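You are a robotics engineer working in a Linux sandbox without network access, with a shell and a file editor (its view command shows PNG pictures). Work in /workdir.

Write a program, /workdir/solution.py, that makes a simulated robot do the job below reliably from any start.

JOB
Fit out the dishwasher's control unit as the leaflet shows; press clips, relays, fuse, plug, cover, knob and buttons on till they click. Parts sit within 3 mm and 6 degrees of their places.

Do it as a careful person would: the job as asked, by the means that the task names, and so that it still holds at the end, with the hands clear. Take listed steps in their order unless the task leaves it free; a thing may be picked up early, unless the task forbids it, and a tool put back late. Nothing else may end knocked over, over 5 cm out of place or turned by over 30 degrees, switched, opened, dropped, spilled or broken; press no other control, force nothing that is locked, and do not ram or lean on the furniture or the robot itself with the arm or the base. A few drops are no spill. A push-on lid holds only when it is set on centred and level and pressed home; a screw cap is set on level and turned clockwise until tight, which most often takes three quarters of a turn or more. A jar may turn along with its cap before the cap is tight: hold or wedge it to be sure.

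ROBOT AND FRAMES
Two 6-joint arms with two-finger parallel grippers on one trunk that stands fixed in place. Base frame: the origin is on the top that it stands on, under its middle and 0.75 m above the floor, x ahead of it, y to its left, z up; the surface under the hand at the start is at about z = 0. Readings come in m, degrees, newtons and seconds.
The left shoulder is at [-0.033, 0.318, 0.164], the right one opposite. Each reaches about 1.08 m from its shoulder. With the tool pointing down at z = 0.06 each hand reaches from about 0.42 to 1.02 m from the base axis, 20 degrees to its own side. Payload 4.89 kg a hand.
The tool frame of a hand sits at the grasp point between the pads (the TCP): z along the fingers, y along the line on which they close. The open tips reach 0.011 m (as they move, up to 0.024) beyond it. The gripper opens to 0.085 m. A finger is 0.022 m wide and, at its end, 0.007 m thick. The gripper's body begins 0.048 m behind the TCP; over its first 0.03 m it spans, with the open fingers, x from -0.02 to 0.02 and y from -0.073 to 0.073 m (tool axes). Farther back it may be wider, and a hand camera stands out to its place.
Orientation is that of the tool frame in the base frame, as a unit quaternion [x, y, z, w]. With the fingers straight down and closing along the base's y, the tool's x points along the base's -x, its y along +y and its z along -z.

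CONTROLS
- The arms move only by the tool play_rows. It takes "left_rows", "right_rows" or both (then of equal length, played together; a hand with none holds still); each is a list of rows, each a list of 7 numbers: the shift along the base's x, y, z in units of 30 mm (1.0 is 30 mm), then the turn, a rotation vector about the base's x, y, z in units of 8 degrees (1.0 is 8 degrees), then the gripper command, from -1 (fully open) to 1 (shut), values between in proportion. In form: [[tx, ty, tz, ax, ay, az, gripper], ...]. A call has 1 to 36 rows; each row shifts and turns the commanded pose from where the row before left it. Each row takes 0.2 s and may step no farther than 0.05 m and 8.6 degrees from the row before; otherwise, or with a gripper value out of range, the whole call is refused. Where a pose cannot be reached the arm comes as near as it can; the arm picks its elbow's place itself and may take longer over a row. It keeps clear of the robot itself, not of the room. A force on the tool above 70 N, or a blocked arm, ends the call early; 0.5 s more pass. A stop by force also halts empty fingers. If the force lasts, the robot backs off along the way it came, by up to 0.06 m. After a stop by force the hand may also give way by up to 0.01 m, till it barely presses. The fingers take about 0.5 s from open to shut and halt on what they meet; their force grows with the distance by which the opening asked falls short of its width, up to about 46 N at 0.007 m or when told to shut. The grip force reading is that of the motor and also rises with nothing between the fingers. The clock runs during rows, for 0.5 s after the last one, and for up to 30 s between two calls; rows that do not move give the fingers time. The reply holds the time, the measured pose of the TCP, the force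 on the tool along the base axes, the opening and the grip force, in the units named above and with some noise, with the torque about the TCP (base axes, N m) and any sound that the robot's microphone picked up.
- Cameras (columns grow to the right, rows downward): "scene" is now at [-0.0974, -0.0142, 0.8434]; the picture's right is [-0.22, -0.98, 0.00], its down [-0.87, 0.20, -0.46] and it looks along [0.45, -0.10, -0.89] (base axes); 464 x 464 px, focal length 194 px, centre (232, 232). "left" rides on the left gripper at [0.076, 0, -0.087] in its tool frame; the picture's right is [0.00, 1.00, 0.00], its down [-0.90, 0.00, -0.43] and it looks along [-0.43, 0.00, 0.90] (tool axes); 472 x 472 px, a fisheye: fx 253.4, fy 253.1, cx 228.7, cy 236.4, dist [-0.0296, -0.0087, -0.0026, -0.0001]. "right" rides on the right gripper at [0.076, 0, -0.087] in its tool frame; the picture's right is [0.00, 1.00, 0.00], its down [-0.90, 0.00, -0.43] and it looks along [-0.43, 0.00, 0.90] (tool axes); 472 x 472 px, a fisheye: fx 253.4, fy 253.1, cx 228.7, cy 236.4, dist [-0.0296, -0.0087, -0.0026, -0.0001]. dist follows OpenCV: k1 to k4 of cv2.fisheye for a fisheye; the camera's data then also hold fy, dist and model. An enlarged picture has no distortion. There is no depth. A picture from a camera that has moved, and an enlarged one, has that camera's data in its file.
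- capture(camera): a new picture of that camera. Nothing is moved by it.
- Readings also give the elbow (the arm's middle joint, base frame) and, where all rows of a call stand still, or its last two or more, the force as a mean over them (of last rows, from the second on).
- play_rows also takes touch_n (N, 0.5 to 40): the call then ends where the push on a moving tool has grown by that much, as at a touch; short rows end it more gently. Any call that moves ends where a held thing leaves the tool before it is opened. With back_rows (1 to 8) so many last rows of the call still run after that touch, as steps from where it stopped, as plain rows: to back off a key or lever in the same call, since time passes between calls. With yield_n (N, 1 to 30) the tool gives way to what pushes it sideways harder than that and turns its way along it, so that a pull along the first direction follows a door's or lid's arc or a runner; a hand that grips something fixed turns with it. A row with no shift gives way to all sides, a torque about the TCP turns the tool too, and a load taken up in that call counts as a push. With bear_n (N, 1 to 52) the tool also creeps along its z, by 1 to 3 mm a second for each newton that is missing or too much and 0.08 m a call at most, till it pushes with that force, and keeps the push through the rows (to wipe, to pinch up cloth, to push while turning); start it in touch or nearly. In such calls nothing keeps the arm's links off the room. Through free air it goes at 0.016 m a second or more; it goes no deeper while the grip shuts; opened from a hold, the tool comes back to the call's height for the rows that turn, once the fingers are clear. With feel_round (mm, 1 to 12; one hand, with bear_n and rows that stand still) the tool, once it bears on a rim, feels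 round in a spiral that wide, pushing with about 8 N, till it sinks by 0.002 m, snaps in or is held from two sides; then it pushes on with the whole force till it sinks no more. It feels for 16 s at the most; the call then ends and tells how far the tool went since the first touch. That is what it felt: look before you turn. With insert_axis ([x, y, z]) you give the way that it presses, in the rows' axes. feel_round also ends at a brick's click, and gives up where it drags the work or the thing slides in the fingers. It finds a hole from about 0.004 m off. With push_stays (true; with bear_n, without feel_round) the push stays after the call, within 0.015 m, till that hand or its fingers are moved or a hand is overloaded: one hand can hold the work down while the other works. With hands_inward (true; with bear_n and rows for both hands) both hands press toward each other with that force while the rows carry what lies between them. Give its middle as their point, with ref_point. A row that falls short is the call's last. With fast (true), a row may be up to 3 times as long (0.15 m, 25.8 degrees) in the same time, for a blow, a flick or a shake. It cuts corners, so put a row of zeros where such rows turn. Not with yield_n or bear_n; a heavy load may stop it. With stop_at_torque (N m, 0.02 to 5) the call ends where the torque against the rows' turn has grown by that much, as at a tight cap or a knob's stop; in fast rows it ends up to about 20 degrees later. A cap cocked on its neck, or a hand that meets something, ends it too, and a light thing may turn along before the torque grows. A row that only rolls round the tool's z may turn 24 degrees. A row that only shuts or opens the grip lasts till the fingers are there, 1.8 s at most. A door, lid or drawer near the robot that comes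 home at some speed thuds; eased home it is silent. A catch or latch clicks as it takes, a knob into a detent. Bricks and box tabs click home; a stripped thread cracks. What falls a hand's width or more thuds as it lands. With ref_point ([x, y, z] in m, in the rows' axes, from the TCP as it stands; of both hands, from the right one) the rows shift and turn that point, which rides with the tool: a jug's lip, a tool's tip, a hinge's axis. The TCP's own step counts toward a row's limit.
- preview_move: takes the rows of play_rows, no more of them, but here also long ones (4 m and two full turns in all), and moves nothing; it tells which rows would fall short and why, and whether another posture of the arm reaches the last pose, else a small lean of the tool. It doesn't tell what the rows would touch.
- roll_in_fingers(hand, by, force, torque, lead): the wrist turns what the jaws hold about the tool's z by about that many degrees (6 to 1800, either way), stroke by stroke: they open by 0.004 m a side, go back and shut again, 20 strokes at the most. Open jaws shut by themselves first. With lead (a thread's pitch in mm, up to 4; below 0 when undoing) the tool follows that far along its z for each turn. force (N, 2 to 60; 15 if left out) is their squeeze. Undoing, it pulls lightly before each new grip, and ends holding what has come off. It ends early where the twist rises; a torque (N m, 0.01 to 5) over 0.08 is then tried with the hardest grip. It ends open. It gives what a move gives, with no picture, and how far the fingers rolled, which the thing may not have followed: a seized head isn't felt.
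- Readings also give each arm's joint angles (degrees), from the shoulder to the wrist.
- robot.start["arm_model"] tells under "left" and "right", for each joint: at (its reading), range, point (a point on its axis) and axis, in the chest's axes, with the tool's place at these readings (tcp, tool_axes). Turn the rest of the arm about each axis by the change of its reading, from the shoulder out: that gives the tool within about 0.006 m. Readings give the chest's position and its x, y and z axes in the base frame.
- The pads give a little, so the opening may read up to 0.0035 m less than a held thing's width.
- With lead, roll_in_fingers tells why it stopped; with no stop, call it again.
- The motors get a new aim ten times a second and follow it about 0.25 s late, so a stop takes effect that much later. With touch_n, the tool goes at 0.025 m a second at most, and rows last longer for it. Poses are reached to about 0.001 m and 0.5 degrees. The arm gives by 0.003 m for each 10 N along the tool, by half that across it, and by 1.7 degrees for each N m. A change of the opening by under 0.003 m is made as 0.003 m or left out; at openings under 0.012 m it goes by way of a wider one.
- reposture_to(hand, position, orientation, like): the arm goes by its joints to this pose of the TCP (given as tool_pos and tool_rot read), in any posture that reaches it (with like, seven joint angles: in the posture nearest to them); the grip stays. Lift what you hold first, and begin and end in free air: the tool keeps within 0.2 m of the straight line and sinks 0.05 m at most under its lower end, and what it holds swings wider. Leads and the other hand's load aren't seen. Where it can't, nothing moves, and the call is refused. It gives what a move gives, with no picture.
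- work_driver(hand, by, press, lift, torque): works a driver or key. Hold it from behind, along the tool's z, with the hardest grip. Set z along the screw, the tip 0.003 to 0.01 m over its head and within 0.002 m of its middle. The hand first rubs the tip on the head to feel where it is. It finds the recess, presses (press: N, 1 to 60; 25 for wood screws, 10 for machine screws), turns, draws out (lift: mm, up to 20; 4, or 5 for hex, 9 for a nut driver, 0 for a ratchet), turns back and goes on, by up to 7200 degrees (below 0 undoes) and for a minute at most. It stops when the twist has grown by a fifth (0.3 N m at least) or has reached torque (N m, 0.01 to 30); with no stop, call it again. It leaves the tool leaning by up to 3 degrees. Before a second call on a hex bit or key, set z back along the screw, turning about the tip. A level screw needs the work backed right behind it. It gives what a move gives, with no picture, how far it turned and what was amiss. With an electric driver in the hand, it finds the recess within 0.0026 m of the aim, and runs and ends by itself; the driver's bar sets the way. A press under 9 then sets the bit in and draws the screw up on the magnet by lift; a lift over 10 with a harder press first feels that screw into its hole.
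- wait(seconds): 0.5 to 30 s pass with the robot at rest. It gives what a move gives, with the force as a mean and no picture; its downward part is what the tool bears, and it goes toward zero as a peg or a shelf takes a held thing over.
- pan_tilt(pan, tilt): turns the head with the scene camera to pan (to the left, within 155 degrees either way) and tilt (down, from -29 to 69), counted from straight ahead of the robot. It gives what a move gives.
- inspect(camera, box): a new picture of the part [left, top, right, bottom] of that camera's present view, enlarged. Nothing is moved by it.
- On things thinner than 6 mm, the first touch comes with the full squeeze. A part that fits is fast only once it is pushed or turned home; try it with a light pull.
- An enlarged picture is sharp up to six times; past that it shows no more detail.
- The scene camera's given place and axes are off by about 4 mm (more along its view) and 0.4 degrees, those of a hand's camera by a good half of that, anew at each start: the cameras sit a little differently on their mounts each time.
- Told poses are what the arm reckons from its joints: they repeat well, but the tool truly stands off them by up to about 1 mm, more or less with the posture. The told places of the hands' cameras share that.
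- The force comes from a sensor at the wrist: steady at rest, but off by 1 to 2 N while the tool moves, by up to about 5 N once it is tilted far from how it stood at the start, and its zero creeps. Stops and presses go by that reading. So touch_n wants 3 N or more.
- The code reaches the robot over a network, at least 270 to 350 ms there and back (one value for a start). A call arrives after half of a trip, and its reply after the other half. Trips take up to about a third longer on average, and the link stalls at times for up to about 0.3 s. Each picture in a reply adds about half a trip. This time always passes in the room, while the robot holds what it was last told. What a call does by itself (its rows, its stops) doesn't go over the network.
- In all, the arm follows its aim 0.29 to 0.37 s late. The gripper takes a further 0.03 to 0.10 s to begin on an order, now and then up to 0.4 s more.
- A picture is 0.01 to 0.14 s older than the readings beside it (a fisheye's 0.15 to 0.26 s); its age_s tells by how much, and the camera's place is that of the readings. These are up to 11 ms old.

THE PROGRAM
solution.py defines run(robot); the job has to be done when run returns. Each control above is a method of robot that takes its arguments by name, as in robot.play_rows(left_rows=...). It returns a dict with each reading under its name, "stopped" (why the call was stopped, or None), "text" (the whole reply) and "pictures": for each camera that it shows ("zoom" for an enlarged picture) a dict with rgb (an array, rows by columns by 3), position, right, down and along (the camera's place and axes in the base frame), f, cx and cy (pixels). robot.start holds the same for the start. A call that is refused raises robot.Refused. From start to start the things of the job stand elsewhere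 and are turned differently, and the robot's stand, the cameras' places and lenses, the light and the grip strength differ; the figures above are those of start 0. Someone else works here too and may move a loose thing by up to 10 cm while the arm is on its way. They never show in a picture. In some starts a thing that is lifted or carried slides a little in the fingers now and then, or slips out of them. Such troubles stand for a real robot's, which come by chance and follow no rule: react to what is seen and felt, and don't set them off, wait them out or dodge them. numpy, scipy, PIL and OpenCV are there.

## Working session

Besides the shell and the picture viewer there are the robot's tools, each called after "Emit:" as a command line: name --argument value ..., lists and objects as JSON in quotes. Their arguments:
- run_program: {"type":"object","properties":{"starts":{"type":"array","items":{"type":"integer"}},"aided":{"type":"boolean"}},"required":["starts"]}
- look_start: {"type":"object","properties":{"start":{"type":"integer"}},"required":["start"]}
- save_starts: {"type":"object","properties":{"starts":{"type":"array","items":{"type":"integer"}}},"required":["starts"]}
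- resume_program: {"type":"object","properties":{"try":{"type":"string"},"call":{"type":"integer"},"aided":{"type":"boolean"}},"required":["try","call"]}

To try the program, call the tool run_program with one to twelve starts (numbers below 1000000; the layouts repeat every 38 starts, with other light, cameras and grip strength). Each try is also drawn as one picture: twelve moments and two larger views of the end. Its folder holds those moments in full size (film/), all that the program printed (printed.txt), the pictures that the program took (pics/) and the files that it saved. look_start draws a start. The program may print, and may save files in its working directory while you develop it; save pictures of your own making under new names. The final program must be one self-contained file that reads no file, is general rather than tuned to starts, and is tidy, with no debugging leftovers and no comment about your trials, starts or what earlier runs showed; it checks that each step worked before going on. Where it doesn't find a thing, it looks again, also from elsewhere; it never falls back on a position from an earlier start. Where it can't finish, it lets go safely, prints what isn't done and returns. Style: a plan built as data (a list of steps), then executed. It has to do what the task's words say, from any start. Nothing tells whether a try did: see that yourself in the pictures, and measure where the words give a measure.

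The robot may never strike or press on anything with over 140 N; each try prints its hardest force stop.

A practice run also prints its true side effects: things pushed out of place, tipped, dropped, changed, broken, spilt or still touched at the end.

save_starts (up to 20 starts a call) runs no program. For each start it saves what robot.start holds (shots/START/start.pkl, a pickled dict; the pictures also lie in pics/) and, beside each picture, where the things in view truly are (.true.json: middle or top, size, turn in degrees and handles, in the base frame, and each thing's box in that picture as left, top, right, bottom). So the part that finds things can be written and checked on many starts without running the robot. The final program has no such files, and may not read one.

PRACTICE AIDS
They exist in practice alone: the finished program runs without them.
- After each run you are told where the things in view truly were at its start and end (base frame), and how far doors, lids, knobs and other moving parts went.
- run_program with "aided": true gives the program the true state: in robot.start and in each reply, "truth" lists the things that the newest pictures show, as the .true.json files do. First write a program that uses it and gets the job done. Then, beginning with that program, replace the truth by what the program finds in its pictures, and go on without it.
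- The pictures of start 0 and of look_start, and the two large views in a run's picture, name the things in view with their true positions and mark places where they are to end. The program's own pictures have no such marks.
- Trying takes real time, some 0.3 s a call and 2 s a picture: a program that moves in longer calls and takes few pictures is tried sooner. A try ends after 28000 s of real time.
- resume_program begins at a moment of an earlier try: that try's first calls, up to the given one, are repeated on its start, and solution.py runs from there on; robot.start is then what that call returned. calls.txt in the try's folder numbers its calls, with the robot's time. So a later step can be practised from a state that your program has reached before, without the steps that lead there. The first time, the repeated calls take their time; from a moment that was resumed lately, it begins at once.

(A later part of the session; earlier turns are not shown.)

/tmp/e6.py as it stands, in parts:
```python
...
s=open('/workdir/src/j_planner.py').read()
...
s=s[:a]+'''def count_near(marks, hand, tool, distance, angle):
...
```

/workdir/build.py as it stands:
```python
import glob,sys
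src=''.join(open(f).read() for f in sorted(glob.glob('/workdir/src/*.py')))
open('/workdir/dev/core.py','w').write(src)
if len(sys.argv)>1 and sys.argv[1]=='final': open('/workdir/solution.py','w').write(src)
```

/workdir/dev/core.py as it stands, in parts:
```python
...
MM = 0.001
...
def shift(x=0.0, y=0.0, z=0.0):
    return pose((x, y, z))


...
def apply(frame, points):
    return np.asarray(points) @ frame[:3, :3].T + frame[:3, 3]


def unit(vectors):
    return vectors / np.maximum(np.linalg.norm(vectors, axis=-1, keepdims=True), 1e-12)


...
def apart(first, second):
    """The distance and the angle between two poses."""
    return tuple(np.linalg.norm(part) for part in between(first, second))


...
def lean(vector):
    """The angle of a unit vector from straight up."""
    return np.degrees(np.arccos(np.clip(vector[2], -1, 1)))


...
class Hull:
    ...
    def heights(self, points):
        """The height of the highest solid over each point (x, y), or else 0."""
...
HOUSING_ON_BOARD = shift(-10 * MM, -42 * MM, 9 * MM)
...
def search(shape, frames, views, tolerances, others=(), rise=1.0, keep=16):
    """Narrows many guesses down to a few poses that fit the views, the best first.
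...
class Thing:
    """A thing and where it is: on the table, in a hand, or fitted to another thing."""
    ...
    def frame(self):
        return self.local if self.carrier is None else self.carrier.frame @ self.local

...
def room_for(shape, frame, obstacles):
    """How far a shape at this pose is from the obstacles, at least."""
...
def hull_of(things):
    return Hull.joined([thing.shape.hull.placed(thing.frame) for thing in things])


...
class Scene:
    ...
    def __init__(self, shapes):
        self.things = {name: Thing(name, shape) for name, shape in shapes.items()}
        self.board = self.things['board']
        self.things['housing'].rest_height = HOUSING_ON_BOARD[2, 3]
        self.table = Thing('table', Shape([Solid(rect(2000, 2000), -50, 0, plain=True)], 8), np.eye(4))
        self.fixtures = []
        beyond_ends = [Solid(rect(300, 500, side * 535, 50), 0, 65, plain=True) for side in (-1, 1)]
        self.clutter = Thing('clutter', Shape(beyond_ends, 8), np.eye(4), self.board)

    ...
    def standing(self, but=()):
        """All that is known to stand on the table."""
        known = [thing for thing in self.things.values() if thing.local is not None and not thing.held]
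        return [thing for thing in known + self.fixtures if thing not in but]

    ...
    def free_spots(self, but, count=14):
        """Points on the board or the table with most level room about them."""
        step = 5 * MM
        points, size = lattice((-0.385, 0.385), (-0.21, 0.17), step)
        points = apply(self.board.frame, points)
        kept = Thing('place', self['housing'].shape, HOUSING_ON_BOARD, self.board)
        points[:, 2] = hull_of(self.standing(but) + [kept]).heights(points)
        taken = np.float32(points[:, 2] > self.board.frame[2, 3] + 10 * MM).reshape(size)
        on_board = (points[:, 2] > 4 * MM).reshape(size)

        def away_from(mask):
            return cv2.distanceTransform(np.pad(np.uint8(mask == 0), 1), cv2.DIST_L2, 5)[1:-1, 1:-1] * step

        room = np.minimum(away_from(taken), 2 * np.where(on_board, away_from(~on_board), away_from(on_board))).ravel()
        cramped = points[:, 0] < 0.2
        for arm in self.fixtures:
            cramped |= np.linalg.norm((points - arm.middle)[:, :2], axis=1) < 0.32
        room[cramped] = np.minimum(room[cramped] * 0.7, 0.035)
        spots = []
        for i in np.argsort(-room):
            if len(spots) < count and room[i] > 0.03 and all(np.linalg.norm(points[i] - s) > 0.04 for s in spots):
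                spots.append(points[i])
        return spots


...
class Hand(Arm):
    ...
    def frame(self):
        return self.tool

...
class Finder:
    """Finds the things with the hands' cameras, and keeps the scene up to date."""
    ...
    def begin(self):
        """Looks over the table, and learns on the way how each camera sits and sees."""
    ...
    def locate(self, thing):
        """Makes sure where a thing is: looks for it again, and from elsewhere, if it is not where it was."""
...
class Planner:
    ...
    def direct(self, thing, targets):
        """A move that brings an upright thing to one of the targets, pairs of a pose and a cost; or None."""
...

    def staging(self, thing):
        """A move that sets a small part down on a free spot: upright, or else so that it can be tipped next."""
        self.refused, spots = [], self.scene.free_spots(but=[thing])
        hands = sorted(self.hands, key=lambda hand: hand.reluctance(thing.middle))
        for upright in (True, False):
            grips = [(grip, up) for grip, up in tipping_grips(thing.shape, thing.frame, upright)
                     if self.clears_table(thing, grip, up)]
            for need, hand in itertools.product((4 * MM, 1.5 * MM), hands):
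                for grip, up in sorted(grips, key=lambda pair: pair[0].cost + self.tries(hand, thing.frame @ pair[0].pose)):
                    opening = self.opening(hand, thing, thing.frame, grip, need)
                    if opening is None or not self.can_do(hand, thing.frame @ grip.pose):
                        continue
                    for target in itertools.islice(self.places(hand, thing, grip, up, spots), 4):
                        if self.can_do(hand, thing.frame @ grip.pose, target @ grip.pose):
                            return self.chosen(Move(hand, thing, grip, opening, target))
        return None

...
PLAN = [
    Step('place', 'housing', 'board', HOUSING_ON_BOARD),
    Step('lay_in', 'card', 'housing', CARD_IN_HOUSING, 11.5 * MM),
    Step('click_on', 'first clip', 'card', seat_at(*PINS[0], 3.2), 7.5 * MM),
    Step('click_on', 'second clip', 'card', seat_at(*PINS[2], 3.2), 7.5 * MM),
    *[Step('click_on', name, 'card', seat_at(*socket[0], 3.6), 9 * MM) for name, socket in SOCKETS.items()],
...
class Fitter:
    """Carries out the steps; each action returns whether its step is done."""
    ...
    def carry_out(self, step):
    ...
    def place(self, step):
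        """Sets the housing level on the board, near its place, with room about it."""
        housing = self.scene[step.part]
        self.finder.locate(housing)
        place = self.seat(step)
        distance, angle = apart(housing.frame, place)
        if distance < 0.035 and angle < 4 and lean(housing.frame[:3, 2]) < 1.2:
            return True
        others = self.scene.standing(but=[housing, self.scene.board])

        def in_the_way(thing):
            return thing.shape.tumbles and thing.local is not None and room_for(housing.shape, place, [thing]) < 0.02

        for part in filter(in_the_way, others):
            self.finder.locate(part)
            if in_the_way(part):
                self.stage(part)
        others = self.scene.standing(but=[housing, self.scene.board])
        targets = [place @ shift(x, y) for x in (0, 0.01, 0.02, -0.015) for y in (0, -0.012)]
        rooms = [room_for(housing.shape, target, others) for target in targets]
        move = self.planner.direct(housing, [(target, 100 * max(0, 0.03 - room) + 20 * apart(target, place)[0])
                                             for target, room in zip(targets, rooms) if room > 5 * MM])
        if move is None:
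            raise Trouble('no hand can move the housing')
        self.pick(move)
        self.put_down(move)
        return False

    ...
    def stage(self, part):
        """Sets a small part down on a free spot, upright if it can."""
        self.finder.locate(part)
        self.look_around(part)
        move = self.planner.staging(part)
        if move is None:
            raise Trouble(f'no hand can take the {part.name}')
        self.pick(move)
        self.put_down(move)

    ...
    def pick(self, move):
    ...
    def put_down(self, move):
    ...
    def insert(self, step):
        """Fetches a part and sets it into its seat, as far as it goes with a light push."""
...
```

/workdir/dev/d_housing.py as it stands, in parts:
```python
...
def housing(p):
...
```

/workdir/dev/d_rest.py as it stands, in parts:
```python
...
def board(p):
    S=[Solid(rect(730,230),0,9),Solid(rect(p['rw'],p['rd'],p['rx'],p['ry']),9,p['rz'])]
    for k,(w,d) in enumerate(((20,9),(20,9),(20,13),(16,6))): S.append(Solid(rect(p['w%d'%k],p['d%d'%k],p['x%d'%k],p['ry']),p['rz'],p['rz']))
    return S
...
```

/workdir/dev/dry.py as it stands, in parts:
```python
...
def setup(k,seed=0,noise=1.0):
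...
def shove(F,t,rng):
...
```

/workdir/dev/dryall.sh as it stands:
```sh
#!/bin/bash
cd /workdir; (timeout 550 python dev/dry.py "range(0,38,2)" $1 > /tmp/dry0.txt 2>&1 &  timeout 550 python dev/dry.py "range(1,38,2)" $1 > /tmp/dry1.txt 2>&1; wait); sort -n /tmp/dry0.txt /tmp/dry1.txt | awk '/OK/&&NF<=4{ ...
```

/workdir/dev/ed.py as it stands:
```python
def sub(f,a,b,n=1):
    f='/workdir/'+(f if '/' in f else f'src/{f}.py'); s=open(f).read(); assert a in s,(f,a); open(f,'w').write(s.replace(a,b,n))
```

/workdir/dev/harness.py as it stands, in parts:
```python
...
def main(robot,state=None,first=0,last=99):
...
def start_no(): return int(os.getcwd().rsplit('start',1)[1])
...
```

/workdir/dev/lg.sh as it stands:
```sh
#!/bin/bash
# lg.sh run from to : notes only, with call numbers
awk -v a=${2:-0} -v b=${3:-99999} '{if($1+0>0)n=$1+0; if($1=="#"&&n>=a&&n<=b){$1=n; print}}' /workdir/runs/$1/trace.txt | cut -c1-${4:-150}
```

View /workdir/v/a.png

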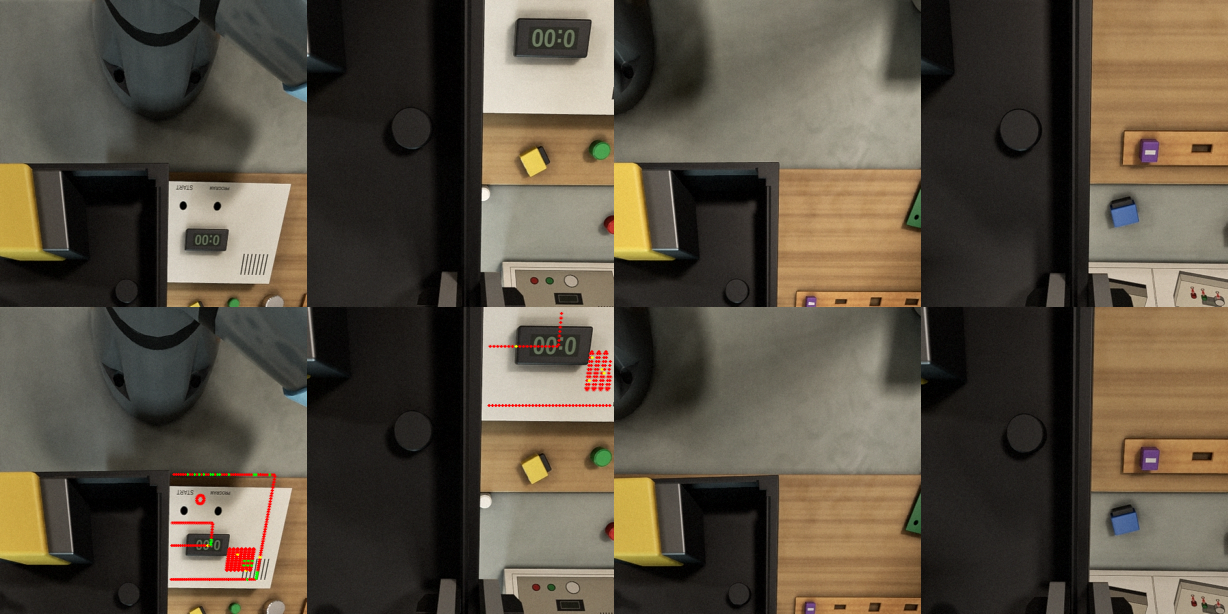

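```bash
cd /workdir; grep -H "not where it was\|in the way\|met something" runs/0{2[0-9]}_*/printed.txt | grep -v INJECT | sed 's/runs\///; s/\/printed.txt//' | cut -c1-110 | head -50
cat > dev/t_moved.py <<'E'
"""planning test: the unit, or the card or cover, is moved at some step"""
from dry import *
def one(i,what):
    rng=np.random.default_rng(i); k=i%38; F=setup(k); sc=F.scene; msgs=[]; core.print=lambda *a:msgs.append(' '.join(map(str,a))); core.ATTEMPTS=4
    n=int(rng.integers(1,13)) if what=='housing' else 0; t0=time.process_time(); m0=sc[what].middle
    for j,st in enumerate(PLAN):
        if j==n:
            m0=sc[what].middle; t=sc[what]; ride=[o for o in sc.things.values() if o is not t and o.root is t]
            for o in ride: o.keep=o.local; o.local=None
            if what=='housing': shove(F,t,rng)
            else:
                for _ in range(60):
                    g=shift(*((sc.board.middle-m0)*[1,1,0]/np.linalg.norm(sc.board.middle-m0)*rng.uniform(.05,.1)+rng.normal(size=3)*[.02,.01,0]))@t.frame
                    if room_for(t.shape,g,[o for o in sc.standing([t]) if o is not sc.board])>3*MM: t.local=g; break
            for o in ride: o.local=o.keep
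            d=t.middle-m0
        if j<n and j>0 and what=='housing':
            t=sc[st.part]; t.carrier,t.local=sc[st.base],st.seat; continue
        if not F.carry_out(st): break
        if what!='housing' and j==1: st=None; break
    else: st=None
    print(i,'OK' if st is None else 'FAIL '+st.part,what,n,(d*1e3).round(),' '.join(F.log[:5]),'%.0fs'%(time.process_time()-t0),set(msgs) or '',flush=True)
for i in eval(sys.argv[1]): one(i,sys.argv[2])
E
cd dev; (timeout 560 python t_moved.py "range(0,76,2)" housing > /tmp/m0.txt 2>&1 & (timeout 280 python t_moved.py "range(38)" cover; timeout 280 python t_moved.py "range(38)" card) > /tmp/m1.txt 2>&1; wait); grep -c OK /tmp/m0.txt /tmp/m1.txt; grep -v OK /tmp/m0.txt /tmp/m1.txt | cut -c1-200
```

```text
/tmp/m0.txt:38
/tmp/m1.txt:55
/tmp/m1.txt:1 FAIL housing cover 0 [20. 59.  0.]  0s {'housing: no hand can move the housing'}
/tmp/m1.txt:2 FAIL housing cover 0 [ 0. 58.  0.]  0s {'housing: no hand can move the housing'}
/tmp/m1.txt:3 FAIL housing cover 0 [-42.  57.   0.] r:fusf 1s {'housing: no hand can move the housing'}
/tmp/m1.txt:6 FAIL housing cover 0 [-7. 59.  0.]  0s {'housing: no hand can move the housing'}
/tmp/m1.txt:12 FAIL housing cover 0 [31. 69.  0.]  0s {'housing: no hand can move the housing'}
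/tmp/m1.txt:13 FAIL housing cover 0 [ 3. 52.  0.]  0s {'housing: no hand can move the housing'}
/tmp/m1.txt:16 FAIL housing cover 0 [26. 87.  0.]  0s {'housing: no hand can move the housing'}
/tmp/m1.txt:18 FAIL housing cover 0 [-11.  75.   0.]  0s {'housing: no hand can move the housing'}
/tmp/m1.txt:24 FAIL housing cover 0 [18. 54.  0.]  0s {'housing: no hand can move the housing'}
/tmp/m1.txt:26 FAIL housing cover 0 [-48.  85.   0.]  0s {'housing: no hand can move the housing'}
/tmp/m1.txt:29 FAIL housing cover 0 [19. 60.  0.] r:secr r:secr 1s {'housing: no hand can move the housing'}
/tmp/m1.txt:30 FAIL housing cover 0 [25. 51.  0.]  0s {'housing: no hand can move the housing'}
/tmp/m1.txt:32 FAIL housing cover 0 [-2. 49.  0.]  0s {'housing: no hand can move the housing'}
/tmp/m1.txt:33 FAIL housing cover 0 [15. 48.  0.] l:secr 1s {'housing: no hand can move the housing'}
/tmp/m1.txt:4 FAIL housing card 0 [ 24. -75.   0.]  0s {'housing: no hand can move the housing'}
/tmp/m1.txt:8 FAIL housing card 0 [ 43. -45.   0.]  0s {'housing: no hand can move the housing'}
/tmp/m1.txt:14 FAIL housing card 0 [ 51. -76.   0.] r:redb 1s {'housing: no hand can move the housing'}
/tmp/m1.txt:15 FAIL housing card 0 [ 44. -94.   0.]  0s {'housing: no hand can move the housing'}
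/tmp/m1.txt:19 FAIL housing card 0 [ 43. -62.   0.] r:fusf 1s {'housing: no hand can move the housing'}
/tmp/m1.txt:23 FAIL housing card 0 [-18. -69.   0.] r:secr 1s {'housing: no hand can move the housing'}
/tmp/m1.txt:31 FAIL housing card 0 [ 27. -86.   0.]  0s {'housing: no hand can move the housing'}grep: runs/0{2[0-9]}_*/printed.txt: No such file or directory
```

```bash
cd /workdir && python - <<'E'
import sys; sys.path.insert(0,'dev')
from ed import sub
sub('g_scene',"""        self.things['housing'].rest_height = HOUSING_ON_BOARD[2, 3]
""","""        self.things['housing'].rest_height = HOUSING_ON_BOARD[2, 3]
        self.kept_free = Thing('place', shapes['housing'], HOUSING_ON_BOARD, self.board)
""")
sub('g_scene',"""        kept = Thing('place', self['housing'].shape, HOUSING_ON_BOARD, self.board)
        points[:, 2] = hull_of(self.standing(but) + [kept]).heights(points)
""","""        points[:, 2] = hull_of(self.standing(but) + [self.kept_free]).heights(points)
""")
sub('j_planner','''    def staging(self, thing):
''','''    def shifting(self, thing):
        """A move that shifts a large part, rather along the board than across it, off the housing's place."""
        board, targets = self.scene.board, []
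        others = self.scene.standing(but=[thing, board]) + [self.scene.kept_free]
        for along, across in itertools.product(np.arange(-0.16, 0.17, 0.02), (0, -0.025, 0.025, -0.05, 0.05)):
            target = shift(*board.frame[:3, :2] @ [along, across]) @ thing.frame
            points = apply(target, thing.shape.probes)
            target = shift(z=np.max(hull_of([board]).heights(points) - points[:, 2])) @ target
            if room_for(thing.shape, target, others) > 0.012:
                targets.append((target, 10 * abs(along) + 30 * abs(across)))
        return self.direct(thing, targets)

    def staging(self, thing):
''')
sub('k_job','''        others = self.scene.standing(but=[housing, self.scene.board])

        def in_the_way(thing):
            return thing.shape.tumbles and thing.local is not None and room_for(housing.shape, place, [thing]) < 0.02

        for part in filter(in_the_way, others):
''','''
        def in_the_way(part):
            need = 0.02 if part.shape.tumbles else 4 * MM
            return part.local is not None and room_for(housing.shape, place, [part]) < need

        for part in filter(in_the_way, [self.scene[other.part] for other in PLAN if other is not step]):
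''')
sub('k_job','''        """Sets a small part down on a free spot, upright if it can."""
''','''        """Sets a part down on a free spot, upright if it can."""
''')
sub('k_job',"""        move = self.planner.staging(part)
""","""        move = self.planner.staging(part) if part.shape.tumbles else self.planner.shifting(part)
""")
E
python build.py; cd dev; cat > /tmp/q.py <<'E'
import sys; sys.path.insert(0,'/workdir/dev')
from dry import *
for k in range(38):
    F=setup(k); sc=F.scene; h=sc['housing']; place=sc.kept_free.frame; d,a=apart(h.frame,place)
    need=not(d<0.035 and a<4 and lean(h.frame[:3,2])<1.2)
    if need: print(k,[round(room_for(h.shape,place,[sc[n]])*1e3) for n in ('card','cover')],end='; ')
E
python /tmp/q.py; echo; (timeout 500 python t_moved.py "range(38)" cover > /tmp/m0.txt 2>&1 & timeout 500 python t_moved.py "range(38)" card > /tmp/m1.txt 2>&1; wait); grep -c OK /tmp/m0.txt /tmp/m1.txt; grep -v OK /tmp/m0.txt /tmp/m1.txt | cut -c1-200
```

```text
1 [-3, 35]; 2 [40, 35]; 3 [23, 35]; 4 [28, 35]; 6 [40, 35]; 8 [20, 35]; 10 [40, 35]; 12 [40, 35]; 13 [40, 35]; 14 [32, 35]; 15 [40, 35]; 16 [40, 35]; 18 [40, 35]; 19 [18, 35]; 23 [9, 35]; 24 [30, 35]; 25 [25, 35]; 26 [28, 35]; 27 [40, 35]; 28 [36, 35]; 29 [40, 35]; 30 [40, 36]; 31 [40, 35]; 32 [40, 35]; 33 [40, 35]; 34 [39, 35]; 
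/tmp/m0.txt:38
/tmp/m1.txt:38
```

```bash
cd /workdir && cat > solution.py <<'E'
import sys; sys.path.insert(0,'/workdir/dev')
from harness import *
MOVE={40:('cover',0.07,True),44:('cover',0.045,True),50:('cover',0.09,False),42:('card',0.06,False),46:('card',0.035,True)}
def run(robot):
    k=start_no(); begin=Finder.begin; fi=Fitter.__init__; box=[]
    def init(s,r): fi(s,r); box.append(s)
    def begin2(s):
        begin(s); F=box[0]
        if k in MOVE:
            name,d,stale=MOVE[k]; t=F.scene[name]; s.locate(t); old=t.frame
            w=unit((F.scene.kept_free.middle-t.middle)*[0,1,0]); tg=[]
            for x in (0,0.02,-0.02,0.04,0.06):
                for f in (1,.8,.6):
                    g=shift(*(w*d*f+[x,0,0]))@old; p=apply(g,t.shape.probes); g=shift(z=np.max(hull_of([F.scene.board]).heights(p)-p[:,2]))@g
                    if room_for(t.shape,g,F.scene.standing(but=[t,F.scene.board]))>0.005: tg.append((g,abs(x)*10+(1-f)*10))
            m=F.planner.direct(t,tg)
            if m is None: core.print('INJECT impossible'); return
            F.pick(m); F.put_down(m); core.print('INJECT moved',name,((t.frame-old)[:3,3]*1e3).round(),'room',room_for(F.scene['housing'].shape,F.scene.kept_free.frame,[t]))
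            if stale: t.local=old
    Fitter.__init__=init; Finder.begin=begin2
    main(robot,last=2)
E
```

```text
(no output)
```

Emit:
run_program --starts '[39,40,42,44,46,50]' --aided true

```text
start 39: the program ran to its end; ended at 271 s after 145 calls; force stops 0; side effects: none; picture: runs/030_start39/film.png
truly, at the start (base frame, m): control housing middle [0.231, -0.015, 0.026], turned 171.0 degrees; circuit card middle [0.162, 0.168, 0.035], turned 98.0 degrees; white clip middle [0.429, -0.279, 0.007], turned 84.0 degrees; white clip middle [0.377, -0.293, 0.016], turned -141.0 degrees; blue relay middle [0.381, 0.272, 0.018], turned -23.0 degrees; blue relay middle [0.476, 0.169, 0.009], turned -76.0 degrees; orange relay middle [0.42, 0.14, 0.02], turned 148.0 degrees; fuse middle [0.488, 0.098, 0.007], turned 14.0 degrees; coding plug middle [0.381, -0.027, 0.023], turned -90.0 degrees; control cover middle [0.264, -0.274, 0.036], turned -90.0 degrees; program knob middle [0.381, -0.109, 0.019], turned -90.0 degrees; green button middle [0.381, -0.179, 0.017], turned -90.0 degrees; red button middle [0.438, -0.162, 0.008], turned 56.0 degrees; teal napkin middle [0.419, -0.506, 0.019], its own corners [[0.491, -0.514, 0.002], [0.465, -0.587, 0.001], [0.424, -0.536, 0.049], [0.442, -0.422, 0.001]], 26% lying open; control unit leaflet middle [0.572, -0.144, 0.133], turned -88.0 degrees; control unit parts board middle [0.306, -0.029, 0.009], turned -90.0 degrees
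truly, at the end (base frame, m): control housing middle [0.265, -0.019, 0.028], turned -90.0 degrees; circuit card middle [0.265, -0.036, 0.051], turned -90.0 degrees; white clip middle [0.429, -0.279, 0.007], turned 84.0 degrees; white clip middle [0.377, -0.293, 0.016], turned -141.0 degrees; blue relay middle [0.381, 0.272, 0.018], turned -23.0 degrees; blue relay middle [0.476, 0.169, 0.009], turned -76.0 degrees; orange relay middle [0.42, 0.14, 0.02], turned 149.0 degrees; fuse middle [0.488, 0.098, 0.007], turned 14.0 degrees; coding plug middle [0.381, -0.027, 0.023], turned -90.0 degrees; control cover middle [0.264, -0.274, 0.036], turned -90.0 degrees; program knob middle [0.381, -0.109, 0.019], turned -90.0 degrees; green button middle [0.381, -0.179, 0.017], turned -90.0 degrees; red button middle [0.438, -0.162, 0.008], turned 56.0 degrees; teal napkin middle [0.419, -0.506, 0.019], its own corners [[0.491, -0.514, 0.002], [0.465, -0.587, 0.001], [0.424, -0.536, 0.049], [0.442, -0.422, 0.001]], 26% lying open; green shorts middle [0.502, 0.479, 0.031], its own corners (two of the hem, then the upper outer ends) [[0.543, 0.525, 0.001], [0.436, 0.505, 0.001], [0.424, 0.494, 0.034], [0.499, 0.584, 0.002]], the middle of its top edge [0.422, 0.444, 0.057], 22% lying open
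END card True cpu37 rss 312

start 40: the program crashed; ended at 149 s after 78 calls; force stops 0; side effects: none; picture: runs/030_start40/film.png
truly, at the start (base frame, m): control housing middle [0.22, -0.07, 0.026], turned 28.0 degrees; circuit card middle [0.262, 0.136, 0.042], turned 8.0 degrees; white clip middle [0.357, -0.418, 0.016], turned -19.0 degrees; white clip middle [0.399, -0.433, 0.016], turned -7.0 degrees; blue relay middle [0.385, 0.12, 0.025], turned -90.0 degrees; blue relay middle [0.471, 0.059, 0.009], turned 12.0 degrees; orange relay middle [0.417, -0.166, 0.02], turned -83.0 degrees; fuse middle [0.465, 0.013, 0.007], turned -86.0 degrees; coding plug middle [0.385, -0.128, 0.023], turned -90.0 degrees; control cover middle [0.268, -0.375, 0.036], turned -90.0 degrees; program knob middle [0.385, -0.21, 0.019], turned -90.0 degrees; green button middle [0.385, -0.28, 0.017], turned -90.0 degrees; red button middle [0.44, -0.111, 0.008], turned 16.0 degrees; control unit leaflet middle [0.578, -0.24, 0.133], turned -86.0 degrees; control unit parts board middle [0.31, -0.13, 0.009], turned -90.0 degrees; teal napkin middle [0.42, -0.605, 0.019], its own corners [[0.491, -0.613, 0.002], [0.465, -0.687, 0.001], [0.424, -0.636, 0.049], [0.442, -0.522, 0.001]], 26% lying open
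truly, at the end (base frame, m): control housing middle [0.22, -0.07, 0.026], turned 28.0 degrees; circuit card middle [0.262, 0.136, 0.042], turned 8.0 degrees; white clip middle [0.357, -0.418, 0.016], turned -19.0 degrees; white clip middle [0.399, -0.433, 0.016], turned -7.0 degrees; blue relay middle [0.385, 0.12, 0.025], turned -90.0 degrees; blue relay middle [0.471, 0.059, 0.009], turned 12.0 degrees; orange relay middle [0.417, -0.166, 0.02], turned -83.0 degrees; fuse middle [0.465, 0.013, 0.007], turned -86.0 degrees; coding plug middle [0.385, -0.128, 0.023], turned -90.0 degrees; control cover middle [0.27, -0.375, 0.036], turned -90.0 degrees; program knob middle [0.385, -0.21, 0.019], turned -90.0 degrees; green button middle [0.385, -0.28, 0.017], turned -90.0 degrees; red button middle [0.44, -0.111, 0.008], turned 16.0 degrees; control unit parts board middle [0.31, -0.13, 0.009], turned -90.0 degrees; teal napkin middle [0.42, -0.605, 0.019], its own corners [[0.491, -0.613, 0.002], [0.465, -0.687, 0.001], [0.424, -0.636, 0.049], [0.442, -0.522, 0.001]], 26% lying open; control unit leaflet middle [0.578, -0.24, 0.133], turned -86.0 degrees
Traceback (most recent call last):
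  File "solution.py", line 21, in run
    main(robot,last=2)
    ~~~~^^^^^^^^^^^^^^
  File "/workdir/dev/harness.py", line 103, in main
    F=Fitter(px); F.finder.begin(); save(F,'s0.pkl'); say(px,'SAVED s0')
                  ~~~~~~~~~~~~~~^^
  File "solution.py", line 18, in begin2
    F.pick(m); F.put_down(m); core.print('INJECT moved',name,((t.frame-old)[:3,3]*1e3).round(),'room',room_for(F.scene['housing'].shape,F.scene.kept_free.frame,[t]))
    ~~~~~~^^^
  File "/workdir/dev/core.py", line 1813, in pick
    hand.take(thing, move.grip)
    ~~~~~~~~~^^^^^^^^^^^^^^^^^^
  File "/workdir/dev/core.py", line 1128, in take
    self.rise()
    ~~~~~~~~~^^
  File "/workdir/dev/core.py", line 1089, in rise
    self.slide(shift(z=HOVER) @ self.tool)
    ~~~~~~~~~~^^^^^^^^^^^^^^^^^^^^^^^^^^^^
  File "/workdir/dev/core.py", line 1086, in slide
    self.move(straight(self.tool, goal, 0.02) + [goal] * 2)
    ~~~~~~~~~^^^^^^^^^^^^^^^^^^^^^^^^^^^^^^^^^^^^^^^^^^^^^^
  File "/workdir/dev/core.py", line 1081, in move
    self.check_load()
    ~~~~~~~~~~~~~~~^^
  File "/workdir/dev/core.py", line 1116, in check_load
    raise Trouble(f'the {lost.name} slipped out')
core.Trouble: the cover slipped out

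start 42: the program ran to its end; ended at 315 s after 167 calls; force stops 0; side effects: none; picture: runs/030_start42/film.png
truly, at the start (base frame, m): control housing middle [0.224, -0.154, 0.026], turned 162.0 degrees; circuit card middle [0.233, 0.121, 0.044], turned 150.0 degrees; white clip middle [0.413, -0.416, 0.016], turned -84.0 degrees; white clip middle [0.441, -0.381, 0.007], turned -83.0 degrees; blue relay middle [0.412, 0.162, 0.018], turned -81.0 degrees; blue relay middle [0.424, -0.115, 0.018], turned -97.0 degrees; orange relay middle [0.44, -0.255, 0.011], turned -177.0 degrees; fuse middle [0.444, -0.186, 0.007], turned -118.0 degrees; coding plug middle [0.384, -0.126, 0.023], turned -90.0 degrees; control cover middle [0.267, -0.373, 0.036], turned -90.0 degrees; program knob middle [0.384, -0.208, 0.019], turned -90.0 degrees; green button middle [0.384, -0.278, 0.017], turned -90.0 degrees; red button middle [0.467, -0.125, 0.008], turned 79.0 degrees; teal napkin middle [0.42, -0.605, 0.019], its own corners [[0.491, -0.613, 0.002], [0.465, -0.687, 0.001], [0.424, -0.636, 0.049], [0.442, -0.522, 0.001]], 26% lying open; control unit parts board middle [0.309, -0.128, 0.009], turned -90.0 degrees; control unit leaflet middle [0.616, -0.214, 0.133], turned -92.0 degrees
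truly, at the end (base frame, m): control housing middle [0.266, -0.128, 0.028], turned -90.0 degrees; circuit card middle [0.266, -0.145, 0.051], turned -91.0 degrees; white clip middle [0.413, -0.416, 0.016], turned -84.0 degrees; white clip middle [0.441, -0.381, 0.007], turned -83.0 degrees; blue relay middle [0.412, 0.162, 0.018], turned -81.0 degrees; blue relay middle [0.424, -0.115, 0.018], turned -97.0 degrees; orange relay middle [0.44, -0.255, 0.011], turned -177.0 degrees; fuse middle [0.444, -0.186, 0.007], turned -118.0 degrees; coding plug middle [0.384, -0.126, 0.023], turned -90.0 degrees; control cover middle [0.267, -0.373, 0.036], turned -90.0 degrees; program knob middle [0.384, -0.208, 0.019], turned -90.0 degrees; green button middle [0.384, -0.278, 0.017], turned -90.0 degrees; red button middle [0.467, -0.125, 0.008], turned 79.0 degrees; teal napkin middle [0.42, -0.605, 0.019], its own corners [[0.491, -0.613, 0.002], [0.465, -0.687, 0.001], [0.424, -0.636, 0.049], [0.442, -0.522, 0.001]], 26% lying open; green shorts middle [0.502, 0.379, 0.031], its own corners (two of the hem, then the upper outer ends) [[0.542, 0.425, 0.001], [0.436, 0.406, 0.001], [0.424, 0.394, 0.034], [0.499, 0.484, 0.002]], the middle of its top edge [0.422, 0.344, 0.057], 22% lying open
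86 INJECT moved card [  1. -60.  -1.] room -0.005530092521469363
END card True cpu38 rss 309

start 44: the program ran to its end; ended at 407 s after 215 calls; force stops 0; side effects: none; picture: runs/030_start44/film.png
truly, at the start (base frame, m): control housing middle [0.222, -0.07, 0.028], turned 85.0 degrees; circuit card middle [0.215, 0.171, 0.042], turned 169.0 degrees; white clip middle [0.35, -0.383, 0.016], turned -94.0 degrees; white clip middle [0.351, -0.437, 0.016], turned -35.0 degrees; blue relay middle [0.341, 0.112, 0.018], turned -176.0 degrees; blue relay middle [0.327, 0.057, 0.018], turned 151.0 degrees; orange relay middle [0.469, 0.075, 0.011], turned 73.0 degrees; fuse middle [0.464, -0.059, 0.007], turned 25.0 degrees; coding plug middle [0.377, -0.131, 0.023], turned -90.0 degrees; control cover middle [0.261, -0.379, 0.036], turned -90.0 degrees; program knob middle [0.378, -0.213, 0.019], turned -90.0 degrees; green button middle [0.378, -0.283, 0.017], turned -90.0 degrees; red button middle [0.459, -0.224, 0.008], turned -71.0 degrees; control unit leaflet middle [0.602, -0.208, 0.133], turned -89.0 degrees; teal napkin middle [0.419, -0.606, 0.019], its own corners [[0.491, -0.614, 0.002], [0.465, -0.687, 0.001], [0.424, -0.636, 0.049], [0.442, -0.522, 0.001]], 26% lying open; control unit parts board middle [0.302, -0.134, 0.009], turned -90.0 degrees
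truly, at the end (base frame, m): control housing middle [0.26, -0.123, 0.028], turned -90.0 degrees; circuit card middle [0.261, -0.141, 0.051], turned -90.0 degrees; white clip middle [0.35, -0.383, 0.016], turned -94.0 degrees; white clip middle [0.351, -0.437, 0.016], turned -35.0 degrees; blue relay middle [0.341, 0.112, 0.018], turned -176.0 degrees; blue relay middle [0.327, 0.056, 0.018], turned 151.0 degrees; orange relay middle [0.469, 0.075, 0.011], turned 73.0 degrees; fuse middle [0.464, -0.059, 0.007], turned 25.0 degrees; coding plug middle [0.377, -0.131, 0.023], turned -90.0 degrees; control cover middle [0.263, -0.374, 0.036], turned -90.0 degrees; program knob middle [0.378, -0.213, 0.019], turned -90.0 degrees; green button middle [0.378, -0.283, 0.017], turned -90.0 degrees; red button middle [0.459, -0.224, 0.008], turned -71.0 degrees; teal napkin middle [0.419, -0.606, 0.019], its own corners [[0.491, -0.614, 0.002], [0.465, -0.687, 0.001], [0.424, -0.636, 0.049], [0.442, -0.522, 0.001]], 26% lying open; green shorts middle [0.502, 0.379, 0.031], its own corners (two of the hem, then the upper outer ends) [[0.543, 0.425, 0.001], [0.436, 0.405, 0.001], [0.424, 0.394, 0.034], [0.499, 0.484, 0.002]], the middle of its top edge [0.422, 0.344, 0.057], 22% lying open
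94 INJECT moved cover [ 0. 45. -0.] room -0.010173825909285075
135 housing: something is in the way
END card True cpu56 rss 313

start 46: the program ran to its end; ended at 345 s after 183 calls; force stops 0; side effects: none; picture: runs/030_start46/film.png
truly, at the start (base frame, m): control housing middle [0.191, -0.121, 0.026], turned 130.0 degrees; circuit card middle [0.24, 0.119, 0.044], turned -123.0 degrees; white clip middle [0.435, -0.395, 0.007], turned 91.0 degrees; white clip middle [0.4, -0.431, 0.016], turned -177.0 degrees; blue relay middle [0.424, 0.119, 0.018], turned -55.0 degrees; blue relay middle [0.473, -0.084, 0.009], turned -60.0 degrees; orange relay middle [0.468, 0.044, 0.011], turned 126.0 degrees; fuse middle [0.46, -0.007, 0.007], turned -89.0 degrees; coding plug middle [0.385, -0.128, 0.023], turned -90.0 degrees; control cover middle [0.268, -0.375, 0.036], turned -90.0 degrees; program knob middle [0.385, -0.21, 0.019], turned -90.0 degrees; green button middle [0.385, -0.28, 0.017], turned -90.0 degrees; red button middle [0.462, -0.214, 0.008], turned 28.0 degrees; control unit leaflet middle [0.605, -0.131, 0.133], turned -89.0 degrees; teal napkin middle [0.419, -0.606, 0.019], its own corners [[0.491, -0.614, 0.002], [0.465, -0.687, 0.001], [0.424, -0.636, 0.049], [0.442, -0.522, 0.001]], 26% lying open; control unit parts board middle [0.31, -0.13, 0.009], turned -90.0 degrees
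truly, at the end (base frame, m): control housing middle [0.269, -0.131, 0.028], turned -90.0 degrees; circuit card middle [0.269, -0.148, 0.051], turned -90.0 degrees; white clip middle [0.435, -0.395, 0.007], turned 91.0 degrees; white clip middle [0.4, -0.431, 0.016], turned -177.0 degrees; blue relay middle [0.424, 0.119, 0.018], turned -55.0 degrees; blue relay middle [0.473, -0.084, 0.009], turned -60.0 degrees; orange relay middle [0.468, 0.044, 0.011], turned 126.0 degrees; fuse middle [0.46, -0.007, 0.007], turned -89.0 degrees; coding plug middle [0.385, -0.128, 0.023], turned -90.0 degrees; control cover middle [0.268, -0.375, 0.036], turned -90.0 degrees; program knob middle [0.385, -0.21, 0.019], turned -90.0 degrees; green button middle [0.385, -0.28, 0.017], turned -90.0 degrees; red button middle [0.462, -0.214, 0.008], turned 28.0 degrees; teal napkin middle [0.419, -0.606, 0.019], its own corners [[0.491, -0.614, 0.002], [0.465, -0.687, 0.001], [0.424, -0.636, 0.049], [0.442, -0.522, 0.001]], 26% lying open; green shorts middle [0.502, 0.379, 0.031], its own corners (two of the hem, then the upper outer ends) [[0.543, 0.425, 0.001], [0.436, 0.405, 0.001], [0.424, 0.394, 0.034], [0.499, 0.484, 0.002]], the middle of its top edge [0.422, 0.344, 0.057], 22% lying open
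86 INJECT moved card [  0. -35.   0.] room -0.0029988592323438035
END card True cpu53 rss 308

start 50: the program ran to its end; ended at 305 s after 169 calls; force stops 0; side effects: none; picture: runs/030_start50/film.png
truly, at the start (base frame, m): control housing middle [0.229, -0.089, 0.026], turned 14.0 degrees; circuit card middle [0.225, 0.158, 0.044], turned -22.0 degrees; white clip middle [0.434, -0.39, 0.007], turned -167.0 degrees; white clip middle [0.391, -0.356, 0.016], turned 64.0 degrees; blue relay middle [0.422, 0.18, 0.018], turned -28.0 degrees; blue relay middle [0.336, 0.031, 0.018], turned 156.0 degrees; orange relay middle [0.438, -0.025, 0.014], turned -81.0 degrees; fuse middle [0.433, 0.025, 0.012], turned 90.0 degrees; coding plug middle [0.385, -0.128, 0.023], turned -90.0 degrees; control cover middle [0.268, -0.375, 0.036], turned -90.0 degrees; program knob middle [0.385, -0.21, 0.019], turned -90.0 degrees; green button middle [0.385, -0.28, 0.017], turned -90.0 degrees; red button middle [0.484, -0.06, 0.008], turned -3.0 degrees; control unit leaflet middle [0.617, -0.161, 0.133], turned -93.0 degrees; teal napkin middle [0.419, -0.606, 0.019], its own corners [[0.491, -0.614, 0.002], [0.465, -0.687, 0.001], [0.424, -0.636, 0.049], [0.442, -0.522, 0.001]], 26% lying open; control unit parts board middle [0.31, -0.13, 0.009], turned -90.0 degrees
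truly, at the end (base frame, m): control housing middle [0.267, -0.121, 0.028], turned -91.0 degrees; circuit card middle [0.267, -0.139, 0.051], turned -91.0 degrees; white clip middle [0.434, -0.39, 0.007], turned -167.0 degrees; white clip middle [0.391, -0.356, 0.016], turned 64.0 degrees; blue relay middle [0.422, 0.18, 0.018], turned -28.0 degrees; blue relay middle [0.336, 0.031, 0.018], turned 156.0 degrees; orange relay middle [0.438, -0.025, 0.014], turned -81.0 degrees; fuse middle [0.434, 0.025, 0.012], turned 90.0 degrees; coding plug middle [0.385, -0.128, 0.023], turned -90.0 degrees; control cover middle [0.269, -0.366, 0.036], turned -90.0 degrees; program knob middle [0.385, -0.21, 0.019], turned -90.0 degrees; green button middle [0.385, -0.28, 0.017], turned -90.0 degrees; red button middle [0.484, -0.06, 0.008], turned -3.0 degrees; teal napkin middle [0.419, -0.606, 0.019], its own corners [[0.491, -0.614, 0.002], [0.465, -0.687, 0.001], [0.424, -0.636, 0.049], [0.442, -0.522, 0.001]], 26% lying open; green shorts middle [0.502, 0.379, 0.031], its own corners (two of the hem, then the upper outer ends) [[0.543, 0.425, 0.001], [0.436, 0.405, 0.001], [0.424, 0.394, 0.034], [0.499, 0.484, 0.002]], the middle of its top edge [0.422, 0.344, 0.057], 22% lying open
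90 INJECT moved cover [ 1. 90.  2.] room -0.0182403466863812
END card True cpu37 rss 317
```

```bash
cd /workdir && python build.py final; for k in 39 42 44 46 50; do echo == $k; dev/lg.sh 030_start$k | grep "move \|TROUBLE\|STEP\|FAILED" | cut -c1-110; done; wc -l solution.py; awk 'length>120{print FILENAME": "FNR": "length}' solution.py; python -m pyflakes solution.py 2>&1 | head
```

```text
== 39
81 move l card w14 o28 lean 9>9 up9 to [116. 169. 9.] 0.1s
95 move l housing w6 o20 lean 1>0 up0 to [264. -19. 9.] 0.1s
116 STEP housing True saved s1 04:16:08 cpu36
122 move l card w14 o28 lean 0>0 up0 to [264. -36. 24.] 0.0s
143 STEP card True saved s2 04:17:06 cpu37
== 42
72 move l card w14 o28 lean 0>0 up0 to [232. 61. 14.] 0.1s
86 TROUBLE INJECT moved card [ 1. -60. -1.] room -0.005530092521469363
100 move r card w14 o28 lean 5>5 up5 to [233. 101. 20.] 0.0s
114 move r housing w6 o20 lean 2>0 up0 to [ 266. -128. 9.] 0.1s
135 STEP housing True saved s1 04:17:03 cpu37
143 move l card w14 o28 lean 0>0 up0 to [ 266. -144. 24.] 0.0s
165 STEP card True saved s2 04:18:05 cpu38
== 44
80 move r cover w28 o42 lean 0>0 up0 to [ 261. -334. 9.] 0.1s
94 TROUBLE INJECT moved cover [ 0. 45. -0.] room -0.010173825909285075
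100 move r housing w6 o20 lean 3>0 up0 to [ 249. -124. 9.] 0.1s
135 TROUBLE housing: something is in the way
149 move r cover w28 o42 lean 0>0 up0 to [ 262. -374. 9.] 0.0s
163 move r housing w6 o20 lean 3>0 up0 to [ 261. -124. 9.] 0.0s
183 STEP housing True saved s1 04:19:01 cpu55
191 move l card w14 o28 lean 6>0 up0 to [ 261. -140. 24.] 0.0s
213 STEP card True saved s2 04:20:02 cpu56
== 46
72 move l card w14 o28 lean 0>0 up0 to [241. 84. 17.] 0.1s
86 TROUBLE INJECT moved card [ 0. -35. 0.] room -0.0029988592323438035
94 move r housing w6 o20 lean 1>0 up0 to [ 268. -131. 9.] 0.1s
115 STEP housing True saved s1 04:16:02 cpu34
123 examine card FAILED 0.15 err[0.4, 34.6, -0.3] lean0/0 yaw-123/-123.0
159 move l card w14 o28 lean 0>0 up0 to [ 269. -148. 24.] 0.1s
181 STEP card True saved s2 04:18:15 cpu53
== 50
76 move r cover w28 o42 lean 0>0 up0 to [ 268. -285. 9.] 0.1s
90 TROUBLE INJECT moved cover [ 1. 90. 2.] room -0.0182403466863812
102 move r cover w28 o42 lean 0>0 up0 to [ 269. -365. 9.] 0.0s
116 move r housing w6 o20 lean 3>0 up0 to [ 268. -120. 9.] 0.1s
136 STEP housing True saved s1 04:16:45 cpu36
144 move l card w14 o28 lean 0>0 up0 to [ 266. -138. 24.] 0.0s
167 STEP card True saved s2 04:17:51 cpu37
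1922 solution.py
solution.py: 371: 122
solution.py: 653: 121
solution.py: 1221: 122
solution.py: 1352: 121
solution.py: 1502: 121
solution.py: 1560: 121
solution.py: 1586: 124
python3.13: No module named pyflakes
```

```bash
cd /workdir && python build.py && dev/dryall.sh 0
```

```text
0:21,12s 1:21,9s 2:19,11s 3:17,7s 4:20,8s 5:17,6s 6:19,8s 7:17,6s 8:21,10s 9:15,5s 10:18,6s 11:18,7s 12:18,6s 13:22,12s 14:21,10s 15:20,10s 16:19,7s 17:18,6s 18:18,7s 19:19,8s 20:19,7s 21:16,6s 22:17,7s 23:18,7s 24:18,6s 25:18,7s 26:18,6s 27:20,8s 28:17,5s 29:17,6s 30:21,10s 31:19,7s 32:21,11s 33:21,10s 34:17,5s 35:18,8s 36:17,6s 37:19,13s 
```

```bash
cd /workdir && awk 'length>120{print FILENAME":"FNR": "$0}' src/*.py; python - <<'E'
import ast,re,collections
s=open('/workdir/solution.py').read(); t=ast.parse(s)
words=collections.Counter(re.findall(r'[A-Za-z_]\w*',s))
names=[n.name for n in ast.walk(t) if isinstance(n,(ast.FunctionDef,ast.ClassDef))]
names+=[x.id for n in ast.walk(t) if isinstance(n,ast.Assign) for tg in n.targets for x in ast.walk(tg) if isinstance(x,ast.Name)]
names+=[x.attr for n in ast.walk(t) if isinstance(n,ast.Assign) for tg in n.targets for x in ast.walk(tg) if isinstance(x,ast.Attribute)]
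print('used once:',sorted({n for n in names if words[n]<2}))
print([l.strip() for l in s.splitlines() if re.search(r'\b(trial|run \d|start \d|debug|truth|pickle|TODO)\b|[^_.]open\(',l)])
E
```

```text
src/c_shapes.py:75:         self.core = np.array(list(itertools.product(steps * width, steps * depth, 6 + (steps + 0.5) * (height - 6)))) * MM
src/e_search.py:86:     middles = frames[:, :3, :3] @ shape.middle + frames[:, :3, 3] + random.normal(size=(len(frames), 3)) * stray * amount
src/i_finder.py:79:             fits = [refine(shape, frame, [view.past(screen) for view in views], (5, 4, 3, 2), (0, 0, flat, flat, flat, 0))
src/i_finder.py:210:             fits.append(refine(load.shape, start, [view], (2, 1.6, 1.2, 0.8, 0.6) if small else (4, 3, 2, 1.2, 0.8, 0.6),
src/j_planner.py:129:         others = [other for other in self.scene.obstacles(floor, wary) if other.root is not thing and other not in floor]
src/j_planner.py:187:             tools = sorted((top @ turn('z', angle) for angle in range(0, 360, 30)), key=lambda t: apart(t, hand.tool)[1])
src/j_planner.py:213:                 for grip, up in sorted(grips, key=lambda pair: pair[0].cost + self.tries(hand, thing.frame @ pair[0].pose)):
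used once: ['__getitem__']
[]
```

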